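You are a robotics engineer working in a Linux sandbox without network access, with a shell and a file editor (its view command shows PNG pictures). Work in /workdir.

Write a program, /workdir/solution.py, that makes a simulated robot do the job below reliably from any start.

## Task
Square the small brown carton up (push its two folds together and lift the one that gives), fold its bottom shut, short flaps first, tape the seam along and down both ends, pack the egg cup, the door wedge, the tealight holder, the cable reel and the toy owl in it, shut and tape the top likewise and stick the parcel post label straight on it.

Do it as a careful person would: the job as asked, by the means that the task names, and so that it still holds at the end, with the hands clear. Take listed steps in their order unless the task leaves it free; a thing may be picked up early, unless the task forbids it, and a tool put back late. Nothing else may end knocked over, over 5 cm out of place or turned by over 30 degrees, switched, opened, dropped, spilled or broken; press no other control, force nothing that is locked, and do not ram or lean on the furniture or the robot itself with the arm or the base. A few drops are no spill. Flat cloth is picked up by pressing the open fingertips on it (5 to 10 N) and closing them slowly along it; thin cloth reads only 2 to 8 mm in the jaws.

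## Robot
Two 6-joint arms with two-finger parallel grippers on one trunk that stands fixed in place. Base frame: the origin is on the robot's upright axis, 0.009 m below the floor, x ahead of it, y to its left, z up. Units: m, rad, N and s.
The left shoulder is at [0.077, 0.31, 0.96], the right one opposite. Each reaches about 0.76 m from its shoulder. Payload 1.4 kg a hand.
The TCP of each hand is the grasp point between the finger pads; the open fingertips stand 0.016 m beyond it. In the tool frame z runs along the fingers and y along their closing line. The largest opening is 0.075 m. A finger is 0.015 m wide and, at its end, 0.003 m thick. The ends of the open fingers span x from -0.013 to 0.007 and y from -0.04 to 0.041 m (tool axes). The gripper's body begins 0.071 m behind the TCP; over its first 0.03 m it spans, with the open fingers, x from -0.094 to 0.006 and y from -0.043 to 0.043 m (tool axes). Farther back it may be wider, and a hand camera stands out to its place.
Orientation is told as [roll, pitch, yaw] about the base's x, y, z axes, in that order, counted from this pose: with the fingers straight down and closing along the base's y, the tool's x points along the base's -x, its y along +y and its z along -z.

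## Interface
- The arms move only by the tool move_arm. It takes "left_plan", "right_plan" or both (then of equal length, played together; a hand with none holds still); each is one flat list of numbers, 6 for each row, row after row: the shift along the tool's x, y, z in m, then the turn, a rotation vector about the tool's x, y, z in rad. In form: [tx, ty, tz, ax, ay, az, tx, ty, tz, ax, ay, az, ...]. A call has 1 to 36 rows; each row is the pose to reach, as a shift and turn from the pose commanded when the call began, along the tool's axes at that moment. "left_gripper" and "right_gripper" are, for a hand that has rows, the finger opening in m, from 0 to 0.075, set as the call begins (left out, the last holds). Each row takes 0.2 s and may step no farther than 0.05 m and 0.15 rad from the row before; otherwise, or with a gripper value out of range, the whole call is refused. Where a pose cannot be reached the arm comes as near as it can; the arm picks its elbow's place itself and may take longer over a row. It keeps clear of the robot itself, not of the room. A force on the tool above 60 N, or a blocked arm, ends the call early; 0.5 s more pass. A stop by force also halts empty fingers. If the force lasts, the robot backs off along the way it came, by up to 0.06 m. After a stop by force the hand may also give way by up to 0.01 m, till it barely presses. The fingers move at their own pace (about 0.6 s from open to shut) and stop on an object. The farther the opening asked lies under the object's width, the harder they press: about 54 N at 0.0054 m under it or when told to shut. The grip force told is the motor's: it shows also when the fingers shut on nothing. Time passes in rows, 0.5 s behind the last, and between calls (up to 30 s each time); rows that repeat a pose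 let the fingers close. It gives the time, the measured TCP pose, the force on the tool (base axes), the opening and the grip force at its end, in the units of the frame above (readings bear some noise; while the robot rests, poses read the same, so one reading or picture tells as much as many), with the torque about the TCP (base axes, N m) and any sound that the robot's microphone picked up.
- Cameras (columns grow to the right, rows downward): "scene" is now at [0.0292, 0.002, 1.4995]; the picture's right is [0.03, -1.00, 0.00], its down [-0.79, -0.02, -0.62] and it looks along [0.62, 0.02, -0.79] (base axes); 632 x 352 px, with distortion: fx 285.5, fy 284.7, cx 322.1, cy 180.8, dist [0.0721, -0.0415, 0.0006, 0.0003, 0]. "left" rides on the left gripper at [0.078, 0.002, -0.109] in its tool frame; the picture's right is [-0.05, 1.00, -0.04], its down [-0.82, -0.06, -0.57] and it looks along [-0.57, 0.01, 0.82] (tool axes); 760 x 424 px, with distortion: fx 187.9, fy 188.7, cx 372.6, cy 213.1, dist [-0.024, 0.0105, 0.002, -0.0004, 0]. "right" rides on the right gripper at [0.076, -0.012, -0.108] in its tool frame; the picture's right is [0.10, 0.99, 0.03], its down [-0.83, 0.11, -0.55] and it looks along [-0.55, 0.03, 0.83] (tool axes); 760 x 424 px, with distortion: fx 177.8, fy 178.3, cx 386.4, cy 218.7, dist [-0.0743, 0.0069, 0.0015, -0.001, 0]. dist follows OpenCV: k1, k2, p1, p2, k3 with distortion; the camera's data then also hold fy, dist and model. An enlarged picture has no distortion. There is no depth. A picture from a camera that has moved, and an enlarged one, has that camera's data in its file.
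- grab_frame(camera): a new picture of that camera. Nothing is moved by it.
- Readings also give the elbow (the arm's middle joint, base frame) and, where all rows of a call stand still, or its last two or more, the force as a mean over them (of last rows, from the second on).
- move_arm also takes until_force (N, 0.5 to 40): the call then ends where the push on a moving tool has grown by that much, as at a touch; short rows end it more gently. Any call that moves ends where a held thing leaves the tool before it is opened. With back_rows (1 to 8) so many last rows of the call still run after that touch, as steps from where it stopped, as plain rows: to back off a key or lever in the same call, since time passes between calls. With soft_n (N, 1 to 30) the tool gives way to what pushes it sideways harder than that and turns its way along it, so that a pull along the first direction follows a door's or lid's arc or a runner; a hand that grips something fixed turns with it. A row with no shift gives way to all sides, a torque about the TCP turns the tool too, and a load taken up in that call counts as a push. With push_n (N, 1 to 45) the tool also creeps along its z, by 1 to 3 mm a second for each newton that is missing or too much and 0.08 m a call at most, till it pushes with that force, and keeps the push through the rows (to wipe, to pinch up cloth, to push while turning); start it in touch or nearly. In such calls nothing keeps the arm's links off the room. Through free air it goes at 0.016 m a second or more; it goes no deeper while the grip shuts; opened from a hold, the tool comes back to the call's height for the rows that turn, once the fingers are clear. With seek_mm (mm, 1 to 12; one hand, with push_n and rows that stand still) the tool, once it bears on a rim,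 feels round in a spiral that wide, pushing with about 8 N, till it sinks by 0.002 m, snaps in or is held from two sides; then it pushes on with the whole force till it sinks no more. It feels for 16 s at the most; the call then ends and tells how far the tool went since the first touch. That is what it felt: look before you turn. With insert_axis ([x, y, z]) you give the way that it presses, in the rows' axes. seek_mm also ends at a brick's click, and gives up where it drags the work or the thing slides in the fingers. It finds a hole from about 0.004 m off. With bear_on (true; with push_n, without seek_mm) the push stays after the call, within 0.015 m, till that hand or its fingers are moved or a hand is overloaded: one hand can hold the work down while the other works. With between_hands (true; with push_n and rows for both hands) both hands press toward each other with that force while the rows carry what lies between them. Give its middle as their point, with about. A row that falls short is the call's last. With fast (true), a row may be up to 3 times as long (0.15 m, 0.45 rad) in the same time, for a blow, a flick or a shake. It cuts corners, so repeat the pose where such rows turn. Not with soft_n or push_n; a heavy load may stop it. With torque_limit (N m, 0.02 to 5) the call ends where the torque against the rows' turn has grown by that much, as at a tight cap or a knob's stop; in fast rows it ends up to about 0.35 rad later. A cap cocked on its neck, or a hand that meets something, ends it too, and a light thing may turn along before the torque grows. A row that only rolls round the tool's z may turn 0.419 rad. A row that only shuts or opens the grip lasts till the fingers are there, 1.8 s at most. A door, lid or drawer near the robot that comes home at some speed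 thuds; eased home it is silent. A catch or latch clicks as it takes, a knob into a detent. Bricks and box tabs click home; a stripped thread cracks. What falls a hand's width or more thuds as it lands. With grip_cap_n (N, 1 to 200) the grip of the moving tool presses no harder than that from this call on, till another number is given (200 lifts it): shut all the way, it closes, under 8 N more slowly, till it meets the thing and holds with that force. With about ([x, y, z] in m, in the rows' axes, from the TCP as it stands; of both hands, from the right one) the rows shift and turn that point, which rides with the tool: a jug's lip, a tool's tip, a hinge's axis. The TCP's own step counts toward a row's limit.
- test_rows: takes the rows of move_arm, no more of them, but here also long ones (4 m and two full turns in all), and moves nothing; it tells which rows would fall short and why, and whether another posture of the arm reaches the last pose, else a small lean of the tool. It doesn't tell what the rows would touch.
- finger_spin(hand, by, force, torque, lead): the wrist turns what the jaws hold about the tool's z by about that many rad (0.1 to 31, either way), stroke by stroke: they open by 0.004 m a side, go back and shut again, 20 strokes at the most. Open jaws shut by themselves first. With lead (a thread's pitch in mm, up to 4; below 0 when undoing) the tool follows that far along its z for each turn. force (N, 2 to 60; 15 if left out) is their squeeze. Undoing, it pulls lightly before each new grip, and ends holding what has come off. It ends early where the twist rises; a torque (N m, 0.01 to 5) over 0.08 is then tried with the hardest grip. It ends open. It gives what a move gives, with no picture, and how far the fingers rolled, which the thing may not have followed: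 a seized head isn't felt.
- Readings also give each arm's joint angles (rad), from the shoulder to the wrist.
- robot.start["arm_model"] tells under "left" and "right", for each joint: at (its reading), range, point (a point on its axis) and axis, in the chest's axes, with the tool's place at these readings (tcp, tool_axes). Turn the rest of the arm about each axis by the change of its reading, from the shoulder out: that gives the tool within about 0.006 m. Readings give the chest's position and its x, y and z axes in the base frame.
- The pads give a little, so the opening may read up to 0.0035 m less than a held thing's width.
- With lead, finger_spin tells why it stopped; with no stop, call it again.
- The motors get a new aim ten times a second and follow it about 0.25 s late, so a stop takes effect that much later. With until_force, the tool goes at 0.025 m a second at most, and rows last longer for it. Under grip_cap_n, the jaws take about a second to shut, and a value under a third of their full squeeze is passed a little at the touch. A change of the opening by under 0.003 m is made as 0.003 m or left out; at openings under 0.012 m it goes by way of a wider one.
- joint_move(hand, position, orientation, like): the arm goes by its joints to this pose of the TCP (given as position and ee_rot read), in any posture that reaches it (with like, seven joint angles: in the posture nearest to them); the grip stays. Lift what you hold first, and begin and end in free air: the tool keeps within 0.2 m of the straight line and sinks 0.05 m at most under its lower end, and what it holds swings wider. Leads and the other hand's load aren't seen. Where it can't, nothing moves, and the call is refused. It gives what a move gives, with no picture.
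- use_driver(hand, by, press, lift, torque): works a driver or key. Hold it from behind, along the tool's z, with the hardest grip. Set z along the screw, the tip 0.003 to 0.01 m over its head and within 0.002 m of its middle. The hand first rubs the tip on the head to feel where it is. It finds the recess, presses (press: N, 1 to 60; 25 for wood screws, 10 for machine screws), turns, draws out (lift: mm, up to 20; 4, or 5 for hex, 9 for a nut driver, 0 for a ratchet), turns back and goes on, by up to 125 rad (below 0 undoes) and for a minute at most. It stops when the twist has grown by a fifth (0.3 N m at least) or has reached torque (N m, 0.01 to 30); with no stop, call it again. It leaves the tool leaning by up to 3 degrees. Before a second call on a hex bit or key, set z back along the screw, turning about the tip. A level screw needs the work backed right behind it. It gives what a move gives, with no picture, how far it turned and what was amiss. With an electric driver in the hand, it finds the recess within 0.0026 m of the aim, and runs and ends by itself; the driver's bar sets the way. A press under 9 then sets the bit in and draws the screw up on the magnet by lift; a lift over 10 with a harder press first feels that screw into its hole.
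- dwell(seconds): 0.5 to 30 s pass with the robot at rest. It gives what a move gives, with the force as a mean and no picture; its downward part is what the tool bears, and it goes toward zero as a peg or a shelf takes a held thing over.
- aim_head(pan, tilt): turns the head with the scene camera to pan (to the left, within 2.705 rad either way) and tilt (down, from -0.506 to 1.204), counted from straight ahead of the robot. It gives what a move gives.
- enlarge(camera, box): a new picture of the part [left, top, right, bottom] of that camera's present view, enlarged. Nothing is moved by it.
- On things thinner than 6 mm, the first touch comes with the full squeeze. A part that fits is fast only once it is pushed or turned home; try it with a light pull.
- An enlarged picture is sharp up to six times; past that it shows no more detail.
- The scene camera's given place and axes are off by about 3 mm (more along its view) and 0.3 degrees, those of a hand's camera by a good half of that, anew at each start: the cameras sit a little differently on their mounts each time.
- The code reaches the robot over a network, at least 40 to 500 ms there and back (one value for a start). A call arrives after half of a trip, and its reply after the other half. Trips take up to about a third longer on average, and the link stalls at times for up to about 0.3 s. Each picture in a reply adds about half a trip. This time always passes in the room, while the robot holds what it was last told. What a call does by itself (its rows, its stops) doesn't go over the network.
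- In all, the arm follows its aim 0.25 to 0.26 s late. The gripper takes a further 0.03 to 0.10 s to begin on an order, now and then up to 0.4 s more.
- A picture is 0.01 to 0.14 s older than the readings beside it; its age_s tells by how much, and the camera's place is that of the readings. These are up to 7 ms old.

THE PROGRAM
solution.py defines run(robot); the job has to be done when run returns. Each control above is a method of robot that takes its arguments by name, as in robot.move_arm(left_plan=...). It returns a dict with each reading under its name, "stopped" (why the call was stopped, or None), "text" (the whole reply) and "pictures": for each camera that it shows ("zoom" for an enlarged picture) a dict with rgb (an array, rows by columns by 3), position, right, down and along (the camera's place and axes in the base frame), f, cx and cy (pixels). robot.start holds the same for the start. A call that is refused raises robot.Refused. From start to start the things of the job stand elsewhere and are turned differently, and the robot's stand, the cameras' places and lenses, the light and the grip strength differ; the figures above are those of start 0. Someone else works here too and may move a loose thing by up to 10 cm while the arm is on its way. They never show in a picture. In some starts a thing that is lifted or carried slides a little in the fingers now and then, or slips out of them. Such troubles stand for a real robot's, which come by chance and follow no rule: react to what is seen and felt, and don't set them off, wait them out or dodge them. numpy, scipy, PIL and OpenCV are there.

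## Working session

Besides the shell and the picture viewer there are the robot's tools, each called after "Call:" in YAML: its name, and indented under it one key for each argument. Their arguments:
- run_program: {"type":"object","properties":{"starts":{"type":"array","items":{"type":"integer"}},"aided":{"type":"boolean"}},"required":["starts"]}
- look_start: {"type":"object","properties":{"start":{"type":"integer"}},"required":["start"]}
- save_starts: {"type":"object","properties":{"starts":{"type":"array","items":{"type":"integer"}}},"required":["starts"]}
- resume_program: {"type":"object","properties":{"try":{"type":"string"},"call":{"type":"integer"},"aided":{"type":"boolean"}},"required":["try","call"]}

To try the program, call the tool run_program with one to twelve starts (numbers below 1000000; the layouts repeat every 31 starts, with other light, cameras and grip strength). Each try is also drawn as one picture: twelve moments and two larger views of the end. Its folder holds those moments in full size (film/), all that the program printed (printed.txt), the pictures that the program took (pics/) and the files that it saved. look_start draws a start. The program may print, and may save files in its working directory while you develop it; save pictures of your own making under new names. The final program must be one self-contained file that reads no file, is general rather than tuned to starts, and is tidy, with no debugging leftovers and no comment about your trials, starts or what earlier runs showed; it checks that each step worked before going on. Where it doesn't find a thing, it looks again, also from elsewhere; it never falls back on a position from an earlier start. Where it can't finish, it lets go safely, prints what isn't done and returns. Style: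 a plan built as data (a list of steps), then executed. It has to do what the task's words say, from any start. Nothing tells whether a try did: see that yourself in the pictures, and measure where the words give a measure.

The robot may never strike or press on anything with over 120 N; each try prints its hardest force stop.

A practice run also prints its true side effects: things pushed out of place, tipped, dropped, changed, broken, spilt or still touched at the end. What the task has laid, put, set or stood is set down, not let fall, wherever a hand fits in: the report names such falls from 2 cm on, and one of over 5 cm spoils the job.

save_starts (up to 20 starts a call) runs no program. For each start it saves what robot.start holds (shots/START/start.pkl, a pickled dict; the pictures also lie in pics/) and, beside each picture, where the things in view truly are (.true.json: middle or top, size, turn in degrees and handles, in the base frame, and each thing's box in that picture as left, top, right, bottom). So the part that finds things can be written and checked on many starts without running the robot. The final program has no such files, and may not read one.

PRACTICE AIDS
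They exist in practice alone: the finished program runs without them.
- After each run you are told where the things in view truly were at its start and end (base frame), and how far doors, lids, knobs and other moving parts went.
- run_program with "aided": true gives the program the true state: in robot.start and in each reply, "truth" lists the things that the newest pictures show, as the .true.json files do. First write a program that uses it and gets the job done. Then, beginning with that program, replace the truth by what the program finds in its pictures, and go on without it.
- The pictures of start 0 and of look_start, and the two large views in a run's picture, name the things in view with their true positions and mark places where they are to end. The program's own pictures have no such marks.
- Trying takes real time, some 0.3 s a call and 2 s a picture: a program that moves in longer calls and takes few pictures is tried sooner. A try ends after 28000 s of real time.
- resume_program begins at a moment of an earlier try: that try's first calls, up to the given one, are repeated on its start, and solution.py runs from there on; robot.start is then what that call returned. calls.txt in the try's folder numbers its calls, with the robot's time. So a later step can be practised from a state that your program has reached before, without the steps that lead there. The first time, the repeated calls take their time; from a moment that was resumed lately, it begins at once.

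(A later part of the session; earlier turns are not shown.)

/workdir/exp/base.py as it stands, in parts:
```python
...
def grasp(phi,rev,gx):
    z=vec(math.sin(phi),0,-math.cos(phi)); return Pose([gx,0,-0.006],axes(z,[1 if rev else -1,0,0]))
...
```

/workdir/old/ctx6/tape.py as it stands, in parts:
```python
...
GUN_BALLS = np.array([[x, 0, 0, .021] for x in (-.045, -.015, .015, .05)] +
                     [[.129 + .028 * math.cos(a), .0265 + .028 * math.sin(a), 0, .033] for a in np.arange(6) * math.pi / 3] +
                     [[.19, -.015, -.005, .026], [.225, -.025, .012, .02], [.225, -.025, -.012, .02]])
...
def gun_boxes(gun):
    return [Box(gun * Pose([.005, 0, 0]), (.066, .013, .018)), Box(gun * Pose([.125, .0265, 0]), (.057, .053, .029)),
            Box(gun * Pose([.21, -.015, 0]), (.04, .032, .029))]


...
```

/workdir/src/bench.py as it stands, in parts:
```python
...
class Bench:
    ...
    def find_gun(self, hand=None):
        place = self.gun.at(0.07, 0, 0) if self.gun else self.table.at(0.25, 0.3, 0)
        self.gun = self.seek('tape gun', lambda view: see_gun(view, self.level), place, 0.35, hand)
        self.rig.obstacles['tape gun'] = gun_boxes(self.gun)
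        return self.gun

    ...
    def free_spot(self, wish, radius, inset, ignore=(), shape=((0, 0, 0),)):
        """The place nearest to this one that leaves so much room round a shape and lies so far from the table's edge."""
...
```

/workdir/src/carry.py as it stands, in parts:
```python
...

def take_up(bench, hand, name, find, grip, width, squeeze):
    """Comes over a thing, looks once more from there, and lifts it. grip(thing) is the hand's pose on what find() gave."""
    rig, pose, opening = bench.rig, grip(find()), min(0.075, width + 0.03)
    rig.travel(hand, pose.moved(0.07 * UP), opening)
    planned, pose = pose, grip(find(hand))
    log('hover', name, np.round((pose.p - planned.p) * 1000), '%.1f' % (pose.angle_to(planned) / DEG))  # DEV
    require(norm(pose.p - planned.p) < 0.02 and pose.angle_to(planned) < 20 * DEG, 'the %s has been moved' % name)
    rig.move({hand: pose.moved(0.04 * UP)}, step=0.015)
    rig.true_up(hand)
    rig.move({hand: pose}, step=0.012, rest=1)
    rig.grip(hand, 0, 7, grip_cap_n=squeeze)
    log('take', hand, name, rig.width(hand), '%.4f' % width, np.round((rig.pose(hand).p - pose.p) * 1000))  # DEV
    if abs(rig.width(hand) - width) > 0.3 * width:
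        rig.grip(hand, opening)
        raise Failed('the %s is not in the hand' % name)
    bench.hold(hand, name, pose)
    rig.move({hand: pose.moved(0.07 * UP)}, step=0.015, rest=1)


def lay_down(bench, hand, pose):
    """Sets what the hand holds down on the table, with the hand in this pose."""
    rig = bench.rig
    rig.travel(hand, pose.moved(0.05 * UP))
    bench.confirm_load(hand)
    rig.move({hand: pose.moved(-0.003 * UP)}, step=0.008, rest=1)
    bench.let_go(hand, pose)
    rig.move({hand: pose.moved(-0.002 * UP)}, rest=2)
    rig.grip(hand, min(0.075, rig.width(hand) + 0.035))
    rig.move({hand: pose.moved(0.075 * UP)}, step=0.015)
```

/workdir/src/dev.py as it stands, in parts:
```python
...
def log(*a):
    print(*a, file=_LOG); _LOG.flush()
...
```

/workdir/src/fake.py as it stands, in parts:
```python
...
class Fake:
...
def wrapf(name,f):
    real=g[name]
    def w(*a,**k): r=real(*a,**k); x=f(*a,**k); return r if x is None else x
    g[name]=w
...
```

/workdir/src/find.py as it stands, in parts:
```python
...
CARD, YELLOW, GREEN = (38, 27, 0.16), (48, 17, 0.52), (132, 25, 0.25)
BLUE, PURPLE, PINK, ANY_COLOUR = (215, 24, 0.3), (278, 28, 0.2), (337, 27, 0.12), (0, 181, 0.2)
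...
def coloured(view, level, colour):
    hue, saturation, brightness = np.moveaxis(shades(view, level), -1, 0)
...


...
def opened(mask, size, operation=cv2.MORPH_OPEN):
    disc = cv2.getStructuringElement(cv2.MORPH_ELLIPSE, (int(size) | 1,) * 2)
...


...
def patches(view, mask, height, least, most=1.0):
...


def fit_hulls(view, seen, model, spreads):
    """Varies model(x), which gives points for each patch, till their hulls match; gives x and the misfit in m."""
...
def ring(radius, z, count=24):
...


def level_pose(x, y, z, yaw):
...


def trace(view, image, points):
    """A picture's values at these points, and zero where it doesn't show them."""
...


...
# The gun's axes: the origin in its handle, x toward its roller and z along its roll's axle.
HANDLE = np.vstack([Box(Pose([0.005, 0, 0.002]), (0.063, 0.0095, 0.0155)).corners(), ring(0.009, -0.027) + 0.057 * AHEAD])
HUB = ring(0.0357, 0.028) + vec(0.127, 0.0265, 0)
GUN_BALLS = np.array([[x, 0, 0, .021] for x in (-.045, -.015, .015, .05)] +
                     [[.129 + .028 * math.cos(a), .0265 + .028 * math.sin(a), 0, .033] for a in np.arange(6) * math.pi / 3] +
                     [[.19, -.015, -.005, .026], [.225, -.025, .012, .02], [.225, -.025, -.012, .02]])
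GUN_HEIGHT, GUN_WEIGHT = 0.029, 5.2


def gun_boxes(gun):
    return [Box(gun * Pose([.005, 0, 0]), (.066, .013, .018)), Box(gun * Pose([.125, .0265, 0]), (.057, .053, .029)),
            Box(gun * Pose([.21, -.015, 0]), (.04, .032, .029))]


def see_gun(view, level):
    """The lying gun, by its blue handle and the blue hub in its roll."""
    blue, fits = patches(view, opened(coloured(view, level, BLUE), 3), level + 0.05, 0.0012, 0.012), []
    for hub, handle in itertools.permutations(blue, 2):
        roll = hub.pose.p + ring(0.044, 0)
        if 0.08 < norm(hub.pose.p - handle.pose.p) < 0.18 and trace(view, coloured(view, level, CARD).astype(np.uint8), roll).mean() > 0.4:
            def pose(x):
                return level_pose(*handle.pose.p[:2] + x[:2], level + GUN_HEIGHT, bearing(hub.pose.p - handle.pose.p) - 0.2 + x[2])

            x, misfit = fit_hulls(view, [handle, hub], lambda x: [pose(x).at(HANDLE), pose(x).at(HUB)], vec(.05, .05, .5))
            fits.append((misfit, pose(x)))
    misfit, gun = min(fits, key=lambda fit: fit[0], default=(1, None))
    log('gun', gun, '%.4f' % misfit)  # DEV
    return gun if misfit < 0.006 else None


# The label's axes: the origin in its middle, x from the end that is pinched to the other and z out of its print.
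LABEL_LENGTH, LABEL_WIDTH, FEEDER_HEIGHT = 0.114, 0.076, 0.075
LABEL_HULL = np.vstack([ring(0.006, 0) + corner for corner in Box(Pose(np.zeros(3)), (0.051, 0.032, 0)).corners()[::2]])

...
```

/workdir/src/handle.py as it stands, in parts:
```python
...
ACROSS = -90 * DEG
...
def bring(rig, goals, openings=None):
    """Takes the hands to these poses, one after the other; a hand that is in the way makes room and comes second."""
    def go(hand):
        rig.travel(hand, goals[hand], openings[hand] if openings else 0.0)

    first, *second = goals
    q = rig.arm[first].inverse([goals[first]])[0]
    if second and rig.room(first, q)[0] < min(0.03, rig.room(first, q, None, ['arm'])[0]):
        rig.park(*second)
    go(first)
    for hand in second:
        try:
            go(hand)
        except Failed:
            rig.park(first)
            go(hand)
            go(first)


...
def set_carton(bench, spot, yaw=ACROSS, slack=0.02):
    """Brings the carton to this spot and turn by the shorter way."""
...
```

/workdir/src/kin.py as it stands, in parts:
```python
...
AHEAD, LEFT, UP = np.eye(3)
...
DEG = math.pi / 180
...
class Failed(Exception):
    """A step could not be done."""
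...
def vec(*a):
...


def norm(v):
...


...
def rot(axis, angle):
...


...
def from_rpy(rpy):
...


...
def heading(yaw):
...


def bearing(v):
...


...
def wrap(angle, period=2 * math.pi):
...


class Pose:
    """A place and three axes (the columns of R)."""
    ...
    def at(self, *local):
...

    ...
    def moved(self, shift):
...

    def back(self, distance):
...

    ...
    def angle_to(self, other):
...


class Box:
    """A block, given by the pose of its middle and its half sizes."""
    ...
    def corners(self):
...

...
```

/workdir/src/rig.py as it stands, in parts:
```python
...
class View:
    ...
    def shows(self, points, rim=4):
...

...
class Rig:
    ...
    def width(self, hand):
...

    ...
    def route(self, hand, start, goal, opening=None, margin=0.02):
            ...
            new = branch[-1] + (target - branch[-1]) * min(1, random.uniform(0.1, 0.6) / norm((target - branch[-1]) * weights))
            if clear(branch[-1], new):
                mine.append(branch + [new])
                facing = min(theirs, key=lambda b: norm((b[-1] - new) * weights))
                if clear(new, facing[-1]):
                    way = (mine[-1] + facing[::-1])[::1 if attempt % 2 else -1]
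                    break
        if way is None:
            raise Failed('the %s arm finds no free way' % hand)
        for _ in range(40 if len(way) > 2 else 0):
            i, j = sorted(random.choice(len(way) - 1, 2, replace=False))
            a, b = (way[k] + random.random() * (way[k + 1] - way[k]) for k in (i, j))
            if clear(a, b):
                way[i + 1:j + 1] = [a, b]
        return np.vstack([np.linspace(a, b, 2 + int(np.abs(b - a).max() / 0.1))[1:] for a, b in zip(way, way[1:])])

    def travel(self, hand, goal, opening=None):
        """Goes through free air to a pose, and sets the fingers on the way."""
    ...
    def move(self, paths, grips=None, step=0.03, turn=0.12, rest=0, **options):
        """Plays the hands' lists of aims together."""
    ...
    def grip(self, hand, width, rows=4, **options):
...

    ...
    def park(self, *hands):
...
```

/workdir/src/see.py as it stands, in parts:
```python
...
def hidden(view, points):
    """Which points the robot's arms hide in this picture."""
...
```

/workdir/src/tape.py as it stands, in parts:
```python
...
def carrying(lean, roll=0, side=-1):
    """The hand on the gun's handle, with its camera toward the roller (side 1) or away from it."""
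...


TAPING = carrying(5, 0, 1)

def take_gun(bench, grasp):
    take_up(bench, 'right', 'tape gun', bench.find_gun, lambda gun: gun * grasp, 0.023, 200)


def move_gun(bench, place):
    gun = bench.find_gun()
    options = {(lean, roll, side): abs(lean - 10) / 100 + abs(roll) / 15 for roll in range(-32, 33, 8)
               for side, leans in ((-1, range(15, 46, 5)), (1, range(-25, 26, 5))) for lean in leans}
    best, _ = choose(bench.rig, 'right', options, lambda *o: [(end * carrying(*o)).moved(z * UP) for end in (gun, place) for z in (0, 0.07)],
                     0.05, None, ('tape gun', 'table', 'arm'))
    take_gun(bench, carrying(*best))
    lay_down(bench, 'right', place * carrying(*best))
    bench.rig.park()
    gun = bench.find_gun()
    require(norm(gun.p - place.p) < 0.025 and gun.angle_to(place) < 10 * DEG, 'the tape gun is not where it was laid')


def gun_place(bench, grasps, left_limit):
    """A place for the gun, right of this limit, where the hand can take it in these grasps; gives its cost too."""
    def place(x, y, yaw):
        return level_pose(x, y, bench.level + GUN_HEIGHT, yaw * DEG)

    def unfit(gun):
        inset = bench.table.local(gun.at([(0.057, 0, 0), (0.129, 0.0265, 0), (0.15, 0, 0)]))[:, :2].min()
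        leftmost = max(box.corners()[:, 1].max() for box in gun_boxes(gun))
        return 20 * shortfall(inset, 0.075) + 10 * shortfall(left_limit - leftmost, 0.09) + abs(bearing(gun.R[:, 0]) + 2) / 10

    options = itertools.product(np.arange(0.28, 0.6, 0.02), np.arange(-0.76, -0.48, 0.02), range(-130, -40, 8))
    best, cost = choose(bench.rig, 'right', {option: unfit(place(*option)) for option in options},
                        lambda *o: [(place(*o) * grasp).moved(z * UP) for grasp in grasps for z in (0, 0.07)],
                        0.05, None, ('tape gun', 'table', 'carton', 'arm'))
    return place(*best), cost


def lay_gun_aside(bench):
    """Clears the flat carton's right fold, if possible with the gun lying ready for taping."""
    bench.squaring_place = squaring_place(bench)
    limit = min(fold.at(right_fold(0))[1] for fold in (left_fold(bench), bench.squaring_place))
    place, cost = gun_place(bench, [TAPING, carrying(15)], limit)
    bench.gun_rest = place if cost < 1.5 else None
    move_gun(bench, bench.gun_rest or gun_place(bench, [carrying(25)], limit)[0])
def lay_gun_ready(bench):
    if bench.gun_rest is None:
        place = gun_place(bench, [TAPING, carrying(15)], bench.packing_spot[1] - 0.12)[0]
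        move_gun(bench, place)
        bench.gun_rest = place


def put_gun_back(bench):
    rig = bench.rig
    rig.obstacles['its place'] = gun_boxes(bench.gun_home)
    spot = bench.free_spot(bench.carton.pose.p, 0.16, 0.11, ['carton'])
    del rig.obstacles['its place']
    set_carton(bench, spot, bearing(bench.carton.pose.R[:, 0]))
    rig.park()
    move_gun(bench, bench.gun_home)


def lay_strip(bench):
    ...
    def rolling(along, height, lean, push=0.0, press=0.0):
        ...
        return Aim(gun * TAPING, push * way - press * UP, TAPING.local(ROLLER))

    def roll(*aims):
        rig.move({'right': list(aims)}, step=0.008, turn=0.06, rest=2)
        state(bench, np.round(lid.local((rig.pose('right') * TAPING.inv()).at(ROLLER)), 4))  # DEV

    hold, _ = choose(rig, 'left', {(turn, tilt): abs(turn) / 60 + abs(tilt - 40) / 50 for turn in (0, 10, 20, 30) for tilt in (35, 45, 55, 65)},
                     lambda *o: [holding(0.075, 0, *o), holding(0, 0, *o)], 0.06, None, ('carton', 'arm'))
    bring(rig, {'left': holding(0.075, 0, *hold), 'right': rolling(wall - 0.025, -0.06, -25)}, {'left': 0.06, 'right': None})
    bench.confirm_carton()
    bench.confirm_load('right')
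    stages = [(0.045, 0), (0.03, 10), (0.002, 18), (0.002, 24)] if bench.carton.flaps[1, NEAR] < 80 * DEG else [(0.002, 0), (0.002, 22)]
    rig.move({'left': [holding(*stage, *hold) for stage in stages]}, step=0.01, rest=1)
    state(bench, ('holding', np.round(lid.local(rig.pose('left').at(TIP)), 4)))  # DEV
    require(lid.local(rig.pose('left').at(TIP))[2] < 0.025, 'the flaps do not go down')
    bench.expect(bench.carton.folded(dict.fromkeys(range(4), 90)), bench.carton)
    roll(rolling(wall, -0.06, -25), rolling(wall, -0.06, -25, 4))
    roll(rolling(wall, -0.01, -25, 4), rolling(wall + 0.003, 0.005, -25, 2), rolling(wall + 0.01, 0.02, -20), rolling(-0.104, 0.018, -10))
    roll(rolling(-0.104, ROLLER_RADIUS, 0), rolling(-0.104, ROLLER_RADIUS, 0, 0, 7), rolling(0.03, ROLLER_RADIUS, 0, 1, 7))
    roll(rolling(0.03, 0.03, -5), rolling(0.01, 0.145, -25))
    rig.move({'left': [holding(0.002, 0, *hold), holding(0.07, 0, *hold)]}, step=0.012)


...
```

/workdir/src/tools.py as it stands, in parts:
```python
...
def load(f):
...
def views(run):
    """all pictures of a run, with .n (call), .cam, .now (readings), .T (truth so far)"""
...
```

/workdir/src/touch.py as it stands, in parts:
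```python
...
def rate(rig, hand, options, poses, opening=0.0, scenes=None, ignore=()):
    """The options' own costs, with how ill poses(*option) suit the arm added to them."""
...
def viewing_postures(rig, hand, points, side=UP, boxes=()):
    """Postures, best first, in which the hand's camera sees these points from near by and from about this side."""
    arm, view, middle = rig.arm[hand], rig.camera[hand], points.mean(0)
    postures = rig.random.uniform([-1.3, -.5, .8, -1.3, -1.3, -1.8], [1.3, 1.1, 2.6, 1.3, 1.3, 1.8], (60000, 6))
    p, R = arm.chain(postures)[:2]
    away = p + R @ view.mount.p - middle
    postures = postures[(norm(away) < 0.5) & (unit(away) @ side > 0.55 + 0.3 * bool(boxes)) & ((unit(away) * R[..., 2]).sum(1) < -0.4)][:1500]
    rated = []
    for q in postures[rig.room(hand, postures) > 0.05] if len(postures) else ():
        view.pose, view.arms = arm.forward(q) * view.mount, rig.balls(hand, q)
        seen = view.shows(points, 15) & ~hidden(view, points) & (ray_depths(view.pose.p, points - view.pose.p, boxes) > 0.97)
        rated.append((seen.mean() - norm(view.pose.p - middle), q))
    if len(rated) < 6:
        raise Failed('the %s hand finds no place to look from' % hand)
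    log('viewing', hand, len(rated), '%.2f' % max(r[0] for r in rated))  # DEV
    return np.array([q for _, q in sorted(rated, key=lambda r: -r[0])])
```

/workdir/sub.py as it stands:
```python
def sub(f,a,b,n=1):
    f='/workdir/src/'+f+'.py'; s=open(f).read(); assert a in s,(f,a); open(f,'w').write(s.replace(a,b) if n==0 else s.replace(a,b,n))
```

View /workdir/tmp/a.png

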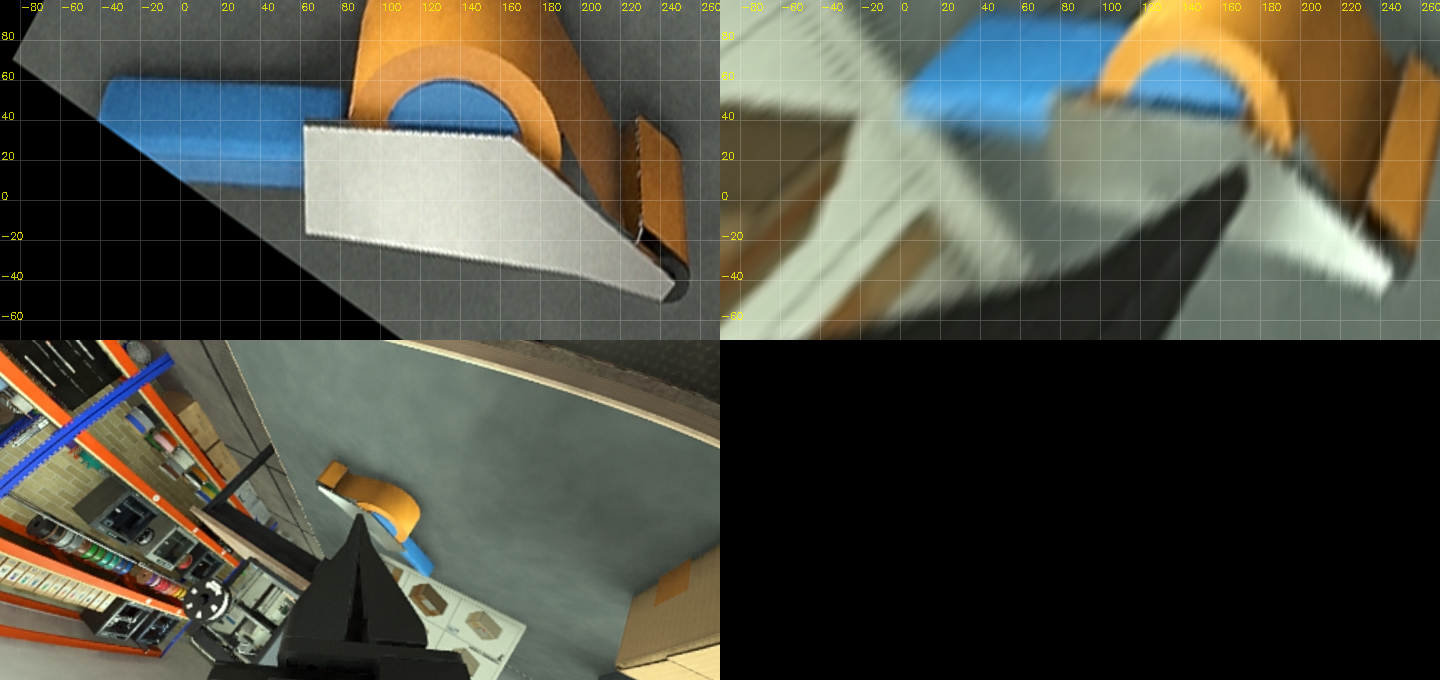

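```bash
cd /workdir && grep -n "class Failed" -A8 src/kin.py && cat > tmp/e.py <<'E'
from sub import sub
sub('tape',"rolling(wall - 0.025, -0.06, -25)}","rolling(wall - 0.025, -0.032, -25)}")
sub('tape',"    roll(rolling(wall, -0.06, -25), rolling(wall, -0.06, -25, 4))\n","    roll(rolling(wall, -0.032, -25), rolling(wall, -0.032, -25, 5))\n    roll(rolling(wall, -0.058, -25, 4.5))\n")
sub('tape',"roll(rolling(wall, -0.01, -25, 4),","roll(rolling(wall, -0.01, -25, 4.5),")
sub('touch',"0.55 + 0.3 * bool(boxes)","0.55 + 0.4 * bool(boxes)")
sub('rig',"            raise Failed('the %s arm finds no free way' % hand)","            raise NoWay('the %s arm finds no free way' % hand)")
sub('handle',"        except Failed:\n            rig.park(first)","        except NoWay:\n            rig.park(first)")
sub('find','''HANDLE = np.vstack([Box(Pose([0.005, 0, 0.002]), (0.063, 0.0095, 0.0155)).corners(), ring(0.009, -0.027) + 0.057 * AHEAD])
HUB = ring(0.0357, 0.028) + vec(0.127, 0.0265, 0)
''','''HANDLE, AXLE = Box(Pose([0.005, 0, 0.002]), (0.063, 0.0095, 0.0155)).corners(), vec(0.127, 0.0265, 0)
''')
sub('find','''GUN_HEIGHT, GUN_WEIGHT = 0.029, 5.2
''','''GUN_HEIGHT, GUN_WEIGHT = 0.029, 5.2

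# The gun lying on its side plate, and with that on top: its pose over the table, and what shows of its handle and hub.
GUN_SIDES = [(Pose(GUN_HEIGHT * UP), np.vstack([HANDLE, ring(0.009, -0.027) + 0.057 * AHEAD]), AXLE + ring(0.0357, 0.028)),
             (Pose(0.02 * UP, from_rpy([0, 0, 0]) @ rot(UP, math.pi) @ rot(LEFT, 4 * DEG)), HANDLE, AXLE + ring(0.0357, -0.025)[1:12])]
''')
s=open('src/find.py').read()
a=s.index('def see_gun'); b=s.index("# The label's axes")
s=s[:a]+'''def see_gun(view, level):
    """The lying gun, by its blue handle and the blue hub in its brown roll."""
    blue, fits = patches(view, opened(coloured(view, level, BLUE), 3), level + 0.05, 0.0002, 0.012), []
    for (hub, handle), (lying, *parts) in itertools.product(itertools.permutations(blue, 2), GUN_SIDES):
        if 0.07 < norm(hub.pose.p - handle.pose.p) < 0.18 and handle.area > 0.0012:
            def pose(x):
                return level_pose(*handle.pose.p[:2] + x[:2], level, bearing(hub.pose.p - handle.pose.p) + x[2]) * lying

            x, misfit = fit_hulls(view, [handle, hub], lambda x: [pose(x).at(part) for part in parts], vec(.05, .05, .5))
            roll = pose(x).at(AXLE + ring(0.044, parts[1][0, 2]))
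            brown = trace(view, coloured(view, level, CARD).astype(np.uint8), roll).sum() / max(1, view.shows(roll).sum())
            log('gun?', pose(x), '%.4f %.2f' % (misfit, brown))  # DEV
            fits.append((misfit + (brown < 0.3), pose(x)))
    misfit, gun = min(fits, key=lambda fit: fit[0], default=(1, None))
    log('gun', gun, '%.4f' % misfit)  # DEV
    return gun if misfit < 0.006 else None


'''+s[b:]
s=s.replace("from_rpy([0, 0, 0]) @ rot(UP, math.pi) @ rot(LEFT, 4 * DEG)","rot(AHEAD, math.pi) @ rot(LEFT, 4 * DEG)")
open('src/find.py','w').write(s)
E
PYTHONPATH=. python3 tmp/e.py; cat > tmp/v.py <<'E'
import sys; sys.path.insert(0,'src')
from tools import *
import find; find.log=print
from find import *
vs=pickle.load(open('tmp/gunviews.pkl','rb'))
for v in vs[:8]:
    t=v.T['blue tape gun']; print('--',v.n,v.cam,t['handles'],t['yaw']); g=see_gun(v,.735)
E
python3 tmp/v.py
```

```text
19:class Failed(Exception):
20-    """A step could not be done."""
21-
22-
23-def require(condition, trouble):
24-    if not condition:
25-        raise Failed(trouble)
26-
27-
-- 684 scene [[0.64, -0.591, 0.754]] -143.0
gun? [0.6281 -0.5859 0.7640 | 180.0 0.0 18.4] 0.0073 0.46
gun? [0.6355 -0.6003 0.7550 | 0.0 4.0 35.8] 0.0027 0.50
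gun [0.6355 -0.6003 0.7550 | 0.0 4.0 35.8] 0.0027
-- 686 scene [[0.64, -0.591, 0.754]] -143.0
gun? [0.6240 -0.5826 0.7640 | 180.0 0.0 21.4] 0.0089 0.50
gun? [0.6379 -0.5999 0.7550 | 0.0 4.0 34.8] 0.0041 0.50
gun [0.6379 -0.5999 0.7550 | 0.0 4.0 34.8] 0.0041
-- 202 right [[0.411, -0.634, 0.762]] -121.0
gun? [0.4026 -0.6403 0.7640 | 180.0 0.0 58.5] 0.0011 1.00
gun? [0.4104 -0.6360 0.7550 | 0.0 4.0 84.4] 0.0087 0.40
gun [0.4026 -0.6403 0.7640 | 180.0 0.0 58.5] 0.0011
-- 688 left [[0.64, -0.591, 0.754]] -143.0
gun None 1.0000
-- 691 right [[0.64, -0.591, 0.754]] -143.0
gun? [0.6141 -0.5823 0.7640 | 180.0 0.0 19.5] 0.0057 0.50
gun? [0.6270 -0.5962 0.7550 | 0.0 4.0 34.7] 0.0065 0.50
gun [0.6141 -0.5823 0.7640 | 180.0 0.0 19.5] 0.0057
-- 693 scene [[0.64, -0.591, 0.754]] -143.0
gun None 1.0000
-- 694 scene [[0.64, -0.591, 0.754]] -143.0
gun? [0.6244 -0.5846 0.7640 | 180.0 0.0 20.2] 0.0052 0.50
gun? [0.6231 -0.5824 0.7550 | 0.0 4.0 47.4] 0.0015 0.50
gun [0.6231 -0.5824 0.7550 | 0.0 4.0 47.4] 0.0015
-- 695 scene [[0.64, -0.591, 0.754]] -143.0
gun? [0.6282 -0.5860 0.7640 | 180.0 0.0 18.4] 0.0073 0.46
gun? [0.6355 -0.6003 0.7550 | 0.0 4.0 35.8] 0.0027 0.50
gun [0.6355 -0.6003 0.7550 | 0.0 4.0 35.8] 0.0027
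```

```bash
cd /workdir && cat > tmp/e.py <<'E'
from sub import sub
sub('kin','''def require(condition''','''class NoWay(Failed):
    """An arm cannot get to where it is wanted."""


def require(condition''')
sub('find','''            roll = pose(x).at(AXLE + ring(0.044, parts[1][0, 2]))
            brown = trace(view, coloured(view, level, CARD).astype(np.uint8), roll).sum() / max(1, view.shows(roll).sum())
''','''            roll = pose(x).at(AXLE + (parts[1] - AXLE) * (1.23, 1.23, 1))
            shown = max(1, (view.shows(roll) & ~hidden(view, roll)).sum())
            brown = trace(view, coloured(view, level, CARD).astype(np.uint8), roll).sum() / shown
''')
sub('find',"misfit + (brown < 0.3)","misfit + 0.02 * max(0.8 - brown, 0)")
E
PYTHONPATH=. python3 tmp/e.py; cat > tmp/v2.py <<'E'
import sys; sys.path.insert(0,'src')
from tools import *
import find; find.log=lambda *a:None
from find import *
vs=pickle.load(open('tmp/gunviews.pkl','rb'))
for v in vs[:8]: print(v.n,see_gun(v,.735))
for d in sorted(glob.glob('runs/053*')):
    vs=views(os.path.basename(d)); out=[]
    for v in vs:
        t=v.T.get('blue tape gun'); 
        if not t or not v.zoom: continue
        L=[]; find.log=lambda *a:L.append(a)
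        g=see_gun(v,t['handles'][0][2]-.029)
        if g: out.append('%s %.0f %s%s'%(np.round((g.p-t['handles'][0])[:2]*1000),wrap(bearing(g.R[:,0])/DEG-t['yaw'],360),L[-1][-1],' FLIP' if g.R[2,2]<0 else ''))
    print(d[-7:],*out)
E
python3 tmp/v2.py
```

```text
684 [0.6355 -0.6003 0.7550 | 0.0 4.0 35.8]
686 [0.6379 -0.5999 0.7550 | 0.0 4.0 34.8]
202 [0.4026 -0.6403 0.7640 | 180.0 0.0 58.5]
688 None
691 [0.6141 -0.5823 0.7640 | 180.0 0.0 19.5]
693 None
694 [0.6231 -0.5824 0.7550 | 0.0 4.0 47.4]
695 [0.6355 -0.6003 0.7550 | 0.0 4.0 35.8]
start10
start14
start15
start18
start19
_start2
start20 [-7.  2.] 0 0.0006 [-7.  2.] 0 0.0006 [-7.  2.] -0 0.0014
start23
start24 [-1. -2.] -0 0.0012 [-2. -2.] -0 0.0010 [-2. -2.] -0 0.0025
start26
start30
_start7
```

```bash
cd /workdir && cat > tmp/e.py <<'E'
from sub import sub
sub('find','''            shown = max(1, (view.shows(roll) & ~hidden(view, roll)).sum())
            brown = trace(view, coloured(view, level, CARD).astype(np.uint8), roll).sum() / shown
''','''            shown = view.shows(roll) & ~hidden(view, roll)
            brown = trace(view, coloured(view, level, CARD).astype(np.uint8), roll)[shown].sum() / max(1, shown.sum())
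''')
E
PYTHONPATH=. python3 tmp/e.py; cat > tmp/v2.py <<'E'
import sys; sys.path.insert(0,'src')
from tools import *
import find; find.log=lambda *a:None
from find import *
vs=pickle.load(open('tmp/gunviews.pkl','rb'))
for v in vs[2:5]: print(v.n,see_gun(v,.735))
for d in sorted(glob.glob('runs/053*')):
    vs=views(os.path.basename(d)); out=[]
    for v in vs:
        if not v.zoom: continue
        L=[]; find.log=lambda *a:L.append(a)
        g=see_gun(v,v.T['carton']['centre'][2]-.002)
        if g: out.append('%s %.0f %s%s'%(np.round(g.p[:2]*1000).astype(int),bearing(g.R[:,0])/DEG,L[-1][-1][3:],' FLIP' if g.R[2,2]<0 else ''))
    print(d[-7:],*out)
E
python3 tmp/v2.py
```

```text
202 [0.4026 -0.6403 0.7640 | 180.0 0.0 58.5]
688 None
691 [0.6141 -0.5823 0.7640 | 180.0 0.0 19.5]
start10 [ 484 -586] -72 007 [ 484 -585] -72 019
start14 [ 393 -643] 0 008 [ 393 -643] -0 005 [ 393 -643] 0 014
start15 [ 398 -649] -6 007 [ 398 -649] -6 007 [ 397 -648] -6 012
start18 [ 444 -582] 42 004 [ 444 -583] 42 009 [ 444 -584] 42 014
start19 [ 501 -557] -28 007 [ 501 -557] -28 005 [ 501 -557] -28 016
_start2 [ 415 -445] 6 006 [ 415 -444] 6 003 [ 415 -445] 7 014
start20 [ 352 -471] -53 006 [ 352 -471] -53 006 [ 352 -471] -53 014
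start23
start24 [ 380 -510] -49 012 [ 379 -510] -49 010 [ 379 -510] -49 025
start26 [ 434 -620] 7 006 [ 434 -620] 7 006 [ 434 -620] 7 013
start30 [ 473 -476] 30 006 [ 472 -475] 30 006 [ 473 -476] 29 014
_start7 [ 460 -494] -72 008 [ 460 -494] -72 021
```

```bash
cd /workdir && cat > tmp/e.py <<'E'
from sub import sub
s=open('src/tape.py').read()
a=s.index('def take_gun'); b=s.index("def gun_place")
s=s[:a]+'''def take_gun(bench, grasp):
    take_up(bench, 'right', 'tape gun', bench.find_gun, lambda gun: gun * grasp, 0.032 if abs(grasp.R[2, 1]) > 0.7 else 0.023, 200)


def gun_grasps(rig, gun):
    """The cost and best grasp for each way of holding the gun; the hand may come rolled, as the handle settles square in the jaws."""
    options = {(lean, face + roll, side): abs(lean - 10) / 100 + abs(roll) / 25
               for lean in range(-35, 46, 10) for face in (0, 90, 180, 270) for side in (1, -1) for roll in range(-32, 33, 8)}
    costs = rate(rig, 'right', options, lambda *o: [before(gun * carrying(*o), gap) for gap in (0, 0.07)], 0.05,
                 [gun_boxes(gun)[1:] + rig.obstacles['table']] * 2, ('tape gun', 'table', 'arm')).reshape(-1, 9)
    return costs.min(1), [list(options)[9 * k + best] for k, best in enumerate(costs.argmin(1))]


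def gun_stops(bench):
    """Free places for the gun, at any turn and either side up."""
    for yaw, (lying, *_) in itertools.product(np.arange(12) * 30 * DEG, GUN_SIDES):
        gun = level_pose(*-0.07 * heading(yaw), yaw) * lying
        spot = bench.free_spot(vec(0.42, -0.52), 0.06, 0.13, ['tape gun'], gun.at(GUN_BALLS[::2, :3]))
        yield gun.moved(vec(*spot, bench.level))


def lies_at(gun, place):
    return norm(gun.p - place.p) < 0.025 and gun.angle_to(place) < 10 * DEG


def move_gun(bench, place):
    """Lays the gun at this place; where one grasp does not suit both ends, it is laid down and taken anew on the way."""
    rig = bench.rig
    for _ in range(5):
        if lies_at(bench.find_gun(), place):
            return
        stops, rated = [], []
        for more in ([bench.gun, place], gun_stops(bench)):
            stops += more
            rated += [gun_grasps(rig, stop) for stop in stops[len(rated):]]
            costs = np.array([cost for cost, _ in rated])
            legs = (costs[:, None] + costs).min(-1) + 2
            if legs[0, 1] < 5.5:
                break
        onward = np.where(np.arange(len(stops)) == 1, 0, np.minimum(legs[:, 1], (legs + legs[:, 1]).min(1)))
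        stop = 1 + (legs[0] + onward)[1:].argmin()
        hold = (costs[0] + costs[stop]).argmin()
        log('choose move_gun', stop, stops[stop], rated[0][1][hold], list(rated[stop][1][hold]), '%.2f' % (legs[0, stop] - 3), np.round([costs[0, hold], legs[0, 1], onward[stop]], 1))  # DEV
        take_gun(bench, carrying(*rated[0][1][hold]))
        lay_down(bench, 'right', stops[stop] * carrying(*rated[stop][1][hold]))
        rig.park()
    raise Failed('the tape gun does not stay where it is laid')


'''+s[b:]
open('src/tape.py','w').write(s)
sub('tape','''    if bench.gun_rest is None:
        place = gun_place(bench, [TAPING, carrying(15)], bench.packing_spot[1] - 0.12)[0]
        move_gun(bench, place)
        bench.gun_rest = place
''','''    bench.gun_rest = bench.gun_rest or gun_place(bench, [TAPING, carrying(15)], bench.packing_spot[1] - 0.12)[0]
    move_gun(bench, bench.gun_rest)
''')
sub('tape','''    rig = bench.rig
    set_carton(bench, bench.spot, ACROSS, 0.035)
''','''    rig = bench.rig
    rig.park()
    lay_gun_ready(bench)
    set_carton(bench, bench.spot, ACROSS, 0.035)
''')
sub('carry','''def take_up(''','''def before(pose, gap):
    """Where the open fingers come to a pose from: from above, or from the side if one of them goes under the thing."""
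    return pose.back(gap) if abs(pose.R[2, 1]) > 0.7 else pose.moved(gap * UP)


def take_up(''')
sub('carry',"rig.travel(hand, pose.moved(0.07 * UP), opening)","rig.travel(hand, before(pose, 0.07), opening)")
sub('carry',"rig.move({hand: pose.moved(0.04 * UP)}, step=0.015)","rig.move({hand: before(pose, 0.04)}, step=0.015)")
sub('carry',"rig.move({hand: pose.moved(0.075 * UP)}, step=0.015)","rig.move({hand: before(pose, 0.075)}, step=0.015)")
sub('carry',"min(0.075, width + 0.03)","opening_for(width)")
sub('carry',"min(0.075, rig.width(hand) + 0.035)","opening_for(rig.width(hand))")
sub('carry','''def take_up(''','''def opening_for(pose, width):
    return min(0.075, width + 0.033 - 0.017 * pose.R[2, 1] ** 2)


def take_up(''')
sub('carry','''    rig, pose, opening = bench.rig, grip(find()), opening_for(width)
''','''    rig, pose = bench.rig, grip(find())
    opening = opening_for(pose, width)
''')
sub('carry',"opening_for(rig.width(hand))","opening_for(pose, rig.width(hand))")
E
PYTHONPATH=. python3 tmp/e.py; cat src/fake.py; ./mk FAILS=4; time ./dry 5 12 3 0
```

```text
"""dry run of solution.py (dev build) with a kinematic stand-in: python3 src/fake.py START  (survey pictures of run 053, or checkpoint of RESUME)"""
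import sys,os,runpy,pickle,glob,time,copy
sys.path.insert(0,'/workdir/src')
from tools import *
S=sys.argv[1]
class Fake:
    class Refused(Exception): pass
    def __init__(s):
        s.start=start(int(S)%31); s.now=dict(s.start,truth=[],text='clock',stopped=None,pictures={})
    def put(s,h,p):
        q=ARM[h].inverse([p])[0][0]; d=ARM[h].side
        s.now[h+'_position']=list(p.p); s.now[h+'_ee_rot']=list(to_rpy(p.R)); s.now[h+'_joint angles']=[d*q[0],q[1],0,q[2],q[3],math.pi/2-d*q[4],-d*q[5]]
    def __getattr__(s,name):
        def f(**k):
            if name in('grab_frame','enlarge'): return dict(text='',pictures={'zoom' if name=='enlarge' else k['camera']:s.start['pictures'][k['camera']]})
            if name=='aim_head' and k['pan']>2: return
            rig=sys._getframe(1).f_locals['self']; s.now=dict(rig.now,truth=[],text='clock',stopped=None,pictures={})
            if name=='joint_move': s.put(k['hand'],Pose(k['position'],from_rpy(k['orientation'])))
            if name=='dwell': s.now['clock']+=k['seconds']
            if name=='move_arm':
                fr=sys._getframe(1); st={}
                while fr: st[fr.f_code.co_name]=fr; fr=fr.f_back
                for h in HANDS:
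                    if h+'_plan' in k:
                        a=rig.arm[h]; s.put(h,ARM[h].forward(a.inverse([st['move'].f_locals['last'][h]])[0][0]-rig.offset[h])); n=len(k[h+'_plan'])/30
                        if h+'_gripper' in k: s.now[h+'_gripper_width']=k[h+'_gripper'] or (st['take_up'].f_locals['width'] if 'take_up' in st else 0)
                s.now['clock']=round(s.now['clock']+n+.7,1)
            return s.now
        return f
os.makedirs('/workdir/tmp/fake'+S,exist_ok=True); os.chdir('/workdir/tmp/fake'+S)
G=runpy.run_path('/workdir/solution.py'); g=G['run'].__globals__; B=g['Bench']; W={'taped':-LEFT}
cks=sorted(f for f in glob.glob('/workdir/runs/*/ck_1?.pkl') if int(f.split('/')[3][:3])>=54 and int(f.split('start')[1].split('/')[0])%31==int(S)%31)
if cks and not g['RESUME']: g['RESUME']=(cks[-1].split('/')[3],int(cks[-1].split('ck_')[1][:-4]))
vs=None if g['RESUME'] or not os.path.exists('/workdir/runs/053_start'+S) or S=='23' else views('053_start'+S)
_look=g['Rig'].look
g['Rig'].look=lambda r,c,box=None: vs[0] if c=='scene' and vs else _look(r,c)
def view_of(b,p,half): W['b']=b; b.view=vs[{.8:5,.42:1,.3:2,.22:3,.35:4}.get(half,1)] if vs else 1; return b.view
B.view_of=view_of
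if not vs and not g['RESUME']: print(S,'no data'); sys.exit()
def stub(name,f):
    real=g[name]; g[name]=lambda *a,**k: real(*a,**k) if W['b'].index==0 else f(W['b'],*a,**k)
stub('see_carton',lambda b,*a: b.shapes[0]); stub('see_gun',lambda b,*a: b.gun); stub('see_item',lambda b,v,l,n,f: b.items[n])
stub('see_label',lambda b,v,l,h,*a: b.carton.lid() if a else None if 'label' in b.load.values() else b.label)
g['fit_arm']=lambda *a:(np.zeros(15),1); g['compare']=lambda *a:0; g['true_item']=lambda *a:0
g['taped_share']=lambda v,l,p,a: 1.0*((p.mean(0)-W['b'].carton.pose.p)@W['taped']>0)
def wrapf(name,f):
    real=g[name]
    def w(*a,**k): r=real(*a,**k); x=f(*a,**k); return r if x is None else x
    g[name]=w
wrapf('shove',lambda b,s,t: W.update(taped=rot(UP,t)@W['taped'])); wrapf('lay_strip',lambda b: W.update(taped=b.carton.pose.R[:,0])); wrapf('is_packed',lambda *a: True)
r=Fake(); t=time.time(); G['run'](r); print(S,'sim %.0f s, cpu %.0f s'%(r.now['clock'],time.time()-t))
5 sim 2554 s, cpu 49 s 
  put the tape gun: XXXXX the tape gun does not stay where it is laid call 685 
  put the tape gun: XXXXX the tape gun does not stay where it is laid call 750 
  put the tape gun: XXXXX the tape gun does not stay where it is laid call 815 
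  put the tape gun: XXXXX the tape gun does not stay where it is laid call 880
12 sim 1997 s, cpu 49 s 
  square_up r [30, 35] 2.32 [1.8 0. 0. ]
3
0 sim 2116 s, cpu 54 s 
  gun_place r [0.5, -0.56, -98.0] 6.59 [0.4 0.4 0.4 1. ] 
  slide l [50, 20] 2.73 [1.9 0.8 0. 0. ] 
  gun_place r [0.5, -0.54, -90.0] 2.59 [1.1 1.1 0.1 0.5] 
  label plan ((2.11), 'right', (1, 0), 36, (42, 180, -1, 0))
real	1m43.714s
user	3m14.645s
sys	0m7.167s
```

```bash
cd /workdir && cat > tmp/e.py <<'E'
from sub import sub
sub('tape','''        rig.park()
    raise Failed('the tape gun does not''','''        bench.gun = stops[stop]  # DEV
        rig.park()
    raise Failed('the tape gun does not''')
sub('fake',"r=Fake(); t=","""if os.environ.get('DROP'):
    def drop(b,*a):
        if not W.get('dropped'):
            x,y,yaw,f=map(float,os.environ['DROP'].split(',')); W['dropped']=1; b.gun=g['level_pose'](x,y,b.level,yaw*DEG)*g['GUN_SIDES'][int(f)][0]
    wrapf('half_turn',drop); g['PLAN'][:]=[(s[0],g['half_turn']) if s[1].__name__=='half_turn' else s for s in g['PLAN']]
r=Fake(); t=""")
E
PYTHONPATH=. python3 tmp/e.py; ./mk FAILS=4; time DROP=.64,-.6,-143,1 ./dry 5 12; grep -h "choose move_gun" tmp/fake{5,12,3,0}/log.txt
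```

```text
5 sim 2140 s, cpu 53 s 
  move_gun 6 [0.47 -0.57 0.77 -120.0] (5, 238, 1) [5, 302, 1] 7.01 [ 3.2 1302.1 2.4]
12 sim 2071 s, cpu 58 s 
  square_up r [30, 35] 2.32 [1.8 0. 0. ] 
  move_gun 8 [0.42 -0.59 0.76 -90.0] (5, 238, 1) [5, 302, 1] 7.02 [ 3.2 1302.1 2.1]
choose move_gun 1 [0.5000 -0.5000 0.7764 | 180.0 0.0 82.0] (5, -24, 1) [5, 0, 1] 0.10 [1.  3.1 0. ]
choose move_gun 6 [0.4750 -0.5706 0.7764 | -180.0 0.0 -120.0] (5, 238, 1) [5, 302, 1] 7.01 [   3.2 1302.1    2.4]
choose move_gun 1 [0.5000 -0.5000 0.7764 | 180.0 0.0 82.0] (5, 0, 1) [5, 0, 1] -0.63 [0.3 2.4 0. ]
choose move_gun 1 [0.5952 -0.5187 0.7764 | -180.0 0.0 -104.9] (5, 0, 1) [5, -24, 1] 0.10 [0.1 3.1 0. ]
choose move_gun 1 [0.4000 -0.6400 0.7641 | 180.0 0.0 58.0] (25, 0, -1) [25, 0, -1] -0.70 [0.2 2.3 0. ]
choose move_gun 8 [0.4200 -0.5900 0.7641 | -180.0 0.0 -90.0] (5, 238, 1) [5, 302, 1] 7.02 [   3.2 1302.1    2.1]
choose move_gun 1 [0.4000 -0.6400 0.7641 | 180.0 0.0 58.0] (5, 0, 1) [5, 0, 1] -0.90 [0.  2.1 0. ]
choose move_gun 1 [0.4528 -0.6067 0.7641 | -180.0 0.0 -174.9] (25, 0, -1) [25, 0, -1] -0.70 [0.2 2.3 0. ]
choose move_gun 1 [0.4600 -0.5600 0.7837 | 180.0 0.0 66.0] (25, 0, -1) [25, 0, -1] -0.70 [0.2 2.3 0. ]
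choose move_gun 1 [0.4352 -0.4423 0.7837 | 180.0 0.0 -172.3] (25, 0, -1) [25, 0, -1] -0.70 [0.2 2.3 0. ]
choose move_gun 1 [0.4600 -0.6200 0.7750 | 180.0 0.0 130.0] (35, 16, -1) [35, 0, -1] 0.17 [0.9 3.2 0. ]
choose move_gun 1 [0.4600 -0.6200 0.7750 | 180.0 0.0 130.0] (25, 0, -1) [25, 0, -1] -0.57 [0.3 2.4 0. ]
choose move_gun 1 [0.5000 -0.5400 0.7750 | 180.0 0.0 90.0] (25, 0, -1) [25, 0, -1] -0.70 [0.2 2.3 0. ]
choose move_gun 1 [0.6194 -0.4826 0.7750 | 180.0 0.0 127.9] (45, 0, -1) [45, 0, -1] -0.26 [0.4 2.7 0. ]
real	0m58.118s
user	1m46.146s
sys	0m4.515s
```

```bash
cd /workdir && cat > tmp/e.py <<'E'
from sub import sub
sub('tape','''for face in (0, 90, 180, 270) for side in (1, -1) for roll in range(-32, 33, 8)}''','''for face, most in ((0, 32), (90, 22), (180, 32), (270, 22))
               for side in (1, -1) for roll in np.linspace(-most, most, 9)}''')
sub('carry',"if abs(rig.width(hand) - width) > 0.3 * width:","if not 0.5 * width < rig.width(hand) < 1.4 * width:")
E
PYTHONPATH=. python3 tmp/e.py; ./lg 060_start12 | grep '=====\|XXXX' | tail -8; ./mk FAILS=3 RESUME=060_start12:683; ./dry 12
```

```text
===== turn the carton end for end attempt 0 call 622 t 1829.4 cpu 23
===== tape the top seam from the other end attempt 0 call 659 t 1932.0 cpu 30
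XXXXX the tape gun has slipped out of the hand call 679
===== tape the top seam from the other end attempt 1 call 683 t 2004.4 cpu 31
XXXXX the tape gun is not to be seen call 692
===== tape the top seam from the other end attempt 2 call 694 t 2021.6 cpu 32
XXXXX the tape gun is not to be seen call 703
===== tape the top seam from the other end attempt 3 call 705 t 2038.5 cpu 33
12
```

Call:
resume_program:
  try: "060_start12"
  call: 683
  aided: true

```text
start 12: the program ran to its end; ended at 2065 s after 33 calls; force stops 0; side effects: order gun is still touched; picture: runs/061_start12/film.png
truly, at the start (base frame, m): small brown carton middle [0.482, -0.196, 0.734], turned -92.0 degrees; egg cup middle [0.453, 0.039, 0.757], turned 60.0 degrees; small brown carton inside top [0.437, -0.195, 0.811], turned -92.0 degrees; door wedge middle [0.616, 0.042, 0.752], turned -98.0 degrees; tealight holder middle [0.532, 0.125, 0.752], turned 60.0 degrees; cable reel middle [0.513, 0.06, 0.749], turned 42.0 degrees; toy owl middle [0.471, 0.114, 0.756], turned -12.0 degrees; parcel post label middle [0.728, -0.091, 0.808], turned -84.0 degrees; small brown carton back bottom flap middle [0.386, -0.342, 0.744], turned to 0.0 degrees (shut 90.0, open 0.0); small brown carton front bottom flap middle [0.393, -0.193, 0.734], turned to 0.0 degrees (shut 90.0, open 0.0); small brown carton left bottom flap middle [0.398, -0.158, 0.741], turned to 0.0 degrees (shut 90.0, open 0.0); small brown carton back wall middle [0.475, -0.346, 0.744], turned to 178.0 degrees (shut 90.0, open 0.0); small brown carton left wall middle [0.483, -0.161, 0.741], turned to 2.0 degrees (shut 90.0, open 0.0); small brown carton back top flap middle [0.564, -0.35, 0.744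], turned to 0.0 degrees (shut 90.0, open 0.0); small brown carton front top flap middle [0.57, -0.2, 0.734], turned to 0.0 degrees (shut 90.0, open 0.0); small brown carton left top flap middle [0.568, -0.165, 0.741], turned to 0.0 degrees (shut 90.0, open 0.0)
truly, at the end (base frame, m): small brown carton middle [0.482, -0.176, 0.785], turned -87.0 degrees; parcel post label middle [0.728, -0.091, 0.808], turned -84.0 degrees; blue tape gun middle [0.11, -0.513, 0.882], turned 94.0 degrees; small brown carton right wall middle [0.411, -0.294, 0.785], turned to 88.4 degrees (shut 90.0, open 0.0); small brown carton right top flap middle [0.409, -0.256, 0.832], turned to 90.0 degrees (shut 90.0, open 0.0); small brown carton back wall middle [0.329, -0.188, 0.785], turned to 91.6 degrees (shut 90.0, open 0.0); small brown carton back top flap middle [0.367, -0.186, 0.836], turned to 90.3 degrees (shut 90.0, open 0.0)
truly, parts that move: small brown carton back bottom flap turns from 90 (shut) to 0 (open) degrees: 0 at the start, 0 to 90.4 on the way, 90 at the end; small brown carton front bottom flap turns from 90 (shut) to 0 (open) degrees: 0 at the start, 0 to 0 on the way, 0 at the end; small brown carton left bottom flap turns from 90 (shut) to 0 (open) degrees: 0 at the start, 0 to 92.4 on the way, 89.7 at the end; small brown carton back wall turns from 90 (shut) to 0 (open) degrees: 178 at the start, 91.5 to 178 on the way, 91.6 at the end; small brown carton left wall turns from 90 (shut) to 0 (open) degrees: 2 at the start, 2 to 88.5 on the way, 88.4 at the end; small brown carton back top flap turns from 90 (shut) to 0 (open) degrees: 0 at the start, -3.6 to 90.4 on the way, 90.3 at the end; small brown carton front top flap turns from 90 (shut) to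 0 (open) degrees: 0 at the start, -2 to 90.3 on the way, 90.3 at the end; small brown carton left top flap turns from 90 (shut) to 0 (open) degrees: 0 at the start, -0.7 to 145 on the way, 90 at the end
tape the top seam from the other end: the tape gun is not to be seen
tape the top seam from the other end: the move was stopped: stopped in row 17 (right hand): the arm was blocked; the commanded pose is now the measured one
tape the top seam from the other end: the tape gun is not to be seen
```

```bash
cd /workdir && ./lg 061_start12 | grep -v '^carton\|^ true' | head -50; ALL=1 ./zs 061_start12 4 380
```

```text
runs/061_start12
===== tape the top seam from the other end attempt 0 call 683 t 2004.4 cpu 1
gun None 1.0000
gun None 1.0000
gun None 1.0000
gun None 1.0000
gun None 1.0000
XXXXX the tape gun is not to be seen call 692
>> [-0.4 0.2 1.7] [-1 6.7 1.3] [0.482, -0.176, 0.785] -87.0 90
===== tape the top seam from the other end attempt 1 call 694 t 2027.6 cpu 3
gun None 1.0000
gun None 1.0000
gun None 1.0000
gun None 1.0000
 !! stops so far: 1 | stopped in row 17 (right hand): the arm was blocked; the commanded pose is now the measured one
XXXXX the move was stopped: stopped in row 17 (right hand): the arm was blocked; the commanded pose is now the measured one call 701
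>> [0 -0.6 -2.9] [0 0.1 -0.1] [0.482, -0.176, 0.785] -87.0 90
 !! stops so far: 1
===== tape the top seam from the other end attempt 2 call 704 t 2045.0 cpu 4
gun None 1.0000
gun None 1.0000
gun None 1.0000
 !! stops so far: 1
gun None 1.0000
 !! stops so far: 1
 !! stops so far: 1
gun None 1.0000
 !! stops so far: 1
XXXXX the tape gun is not to be seen call 713
>> [0 -0.4 1.8] [-6.3 0.3 22.3] [0.482, -0.176, 0.785] -87.0 90
===== tape the top seam from the other end attempt 3 call 715 t 2061.1 cpu 5
20
```

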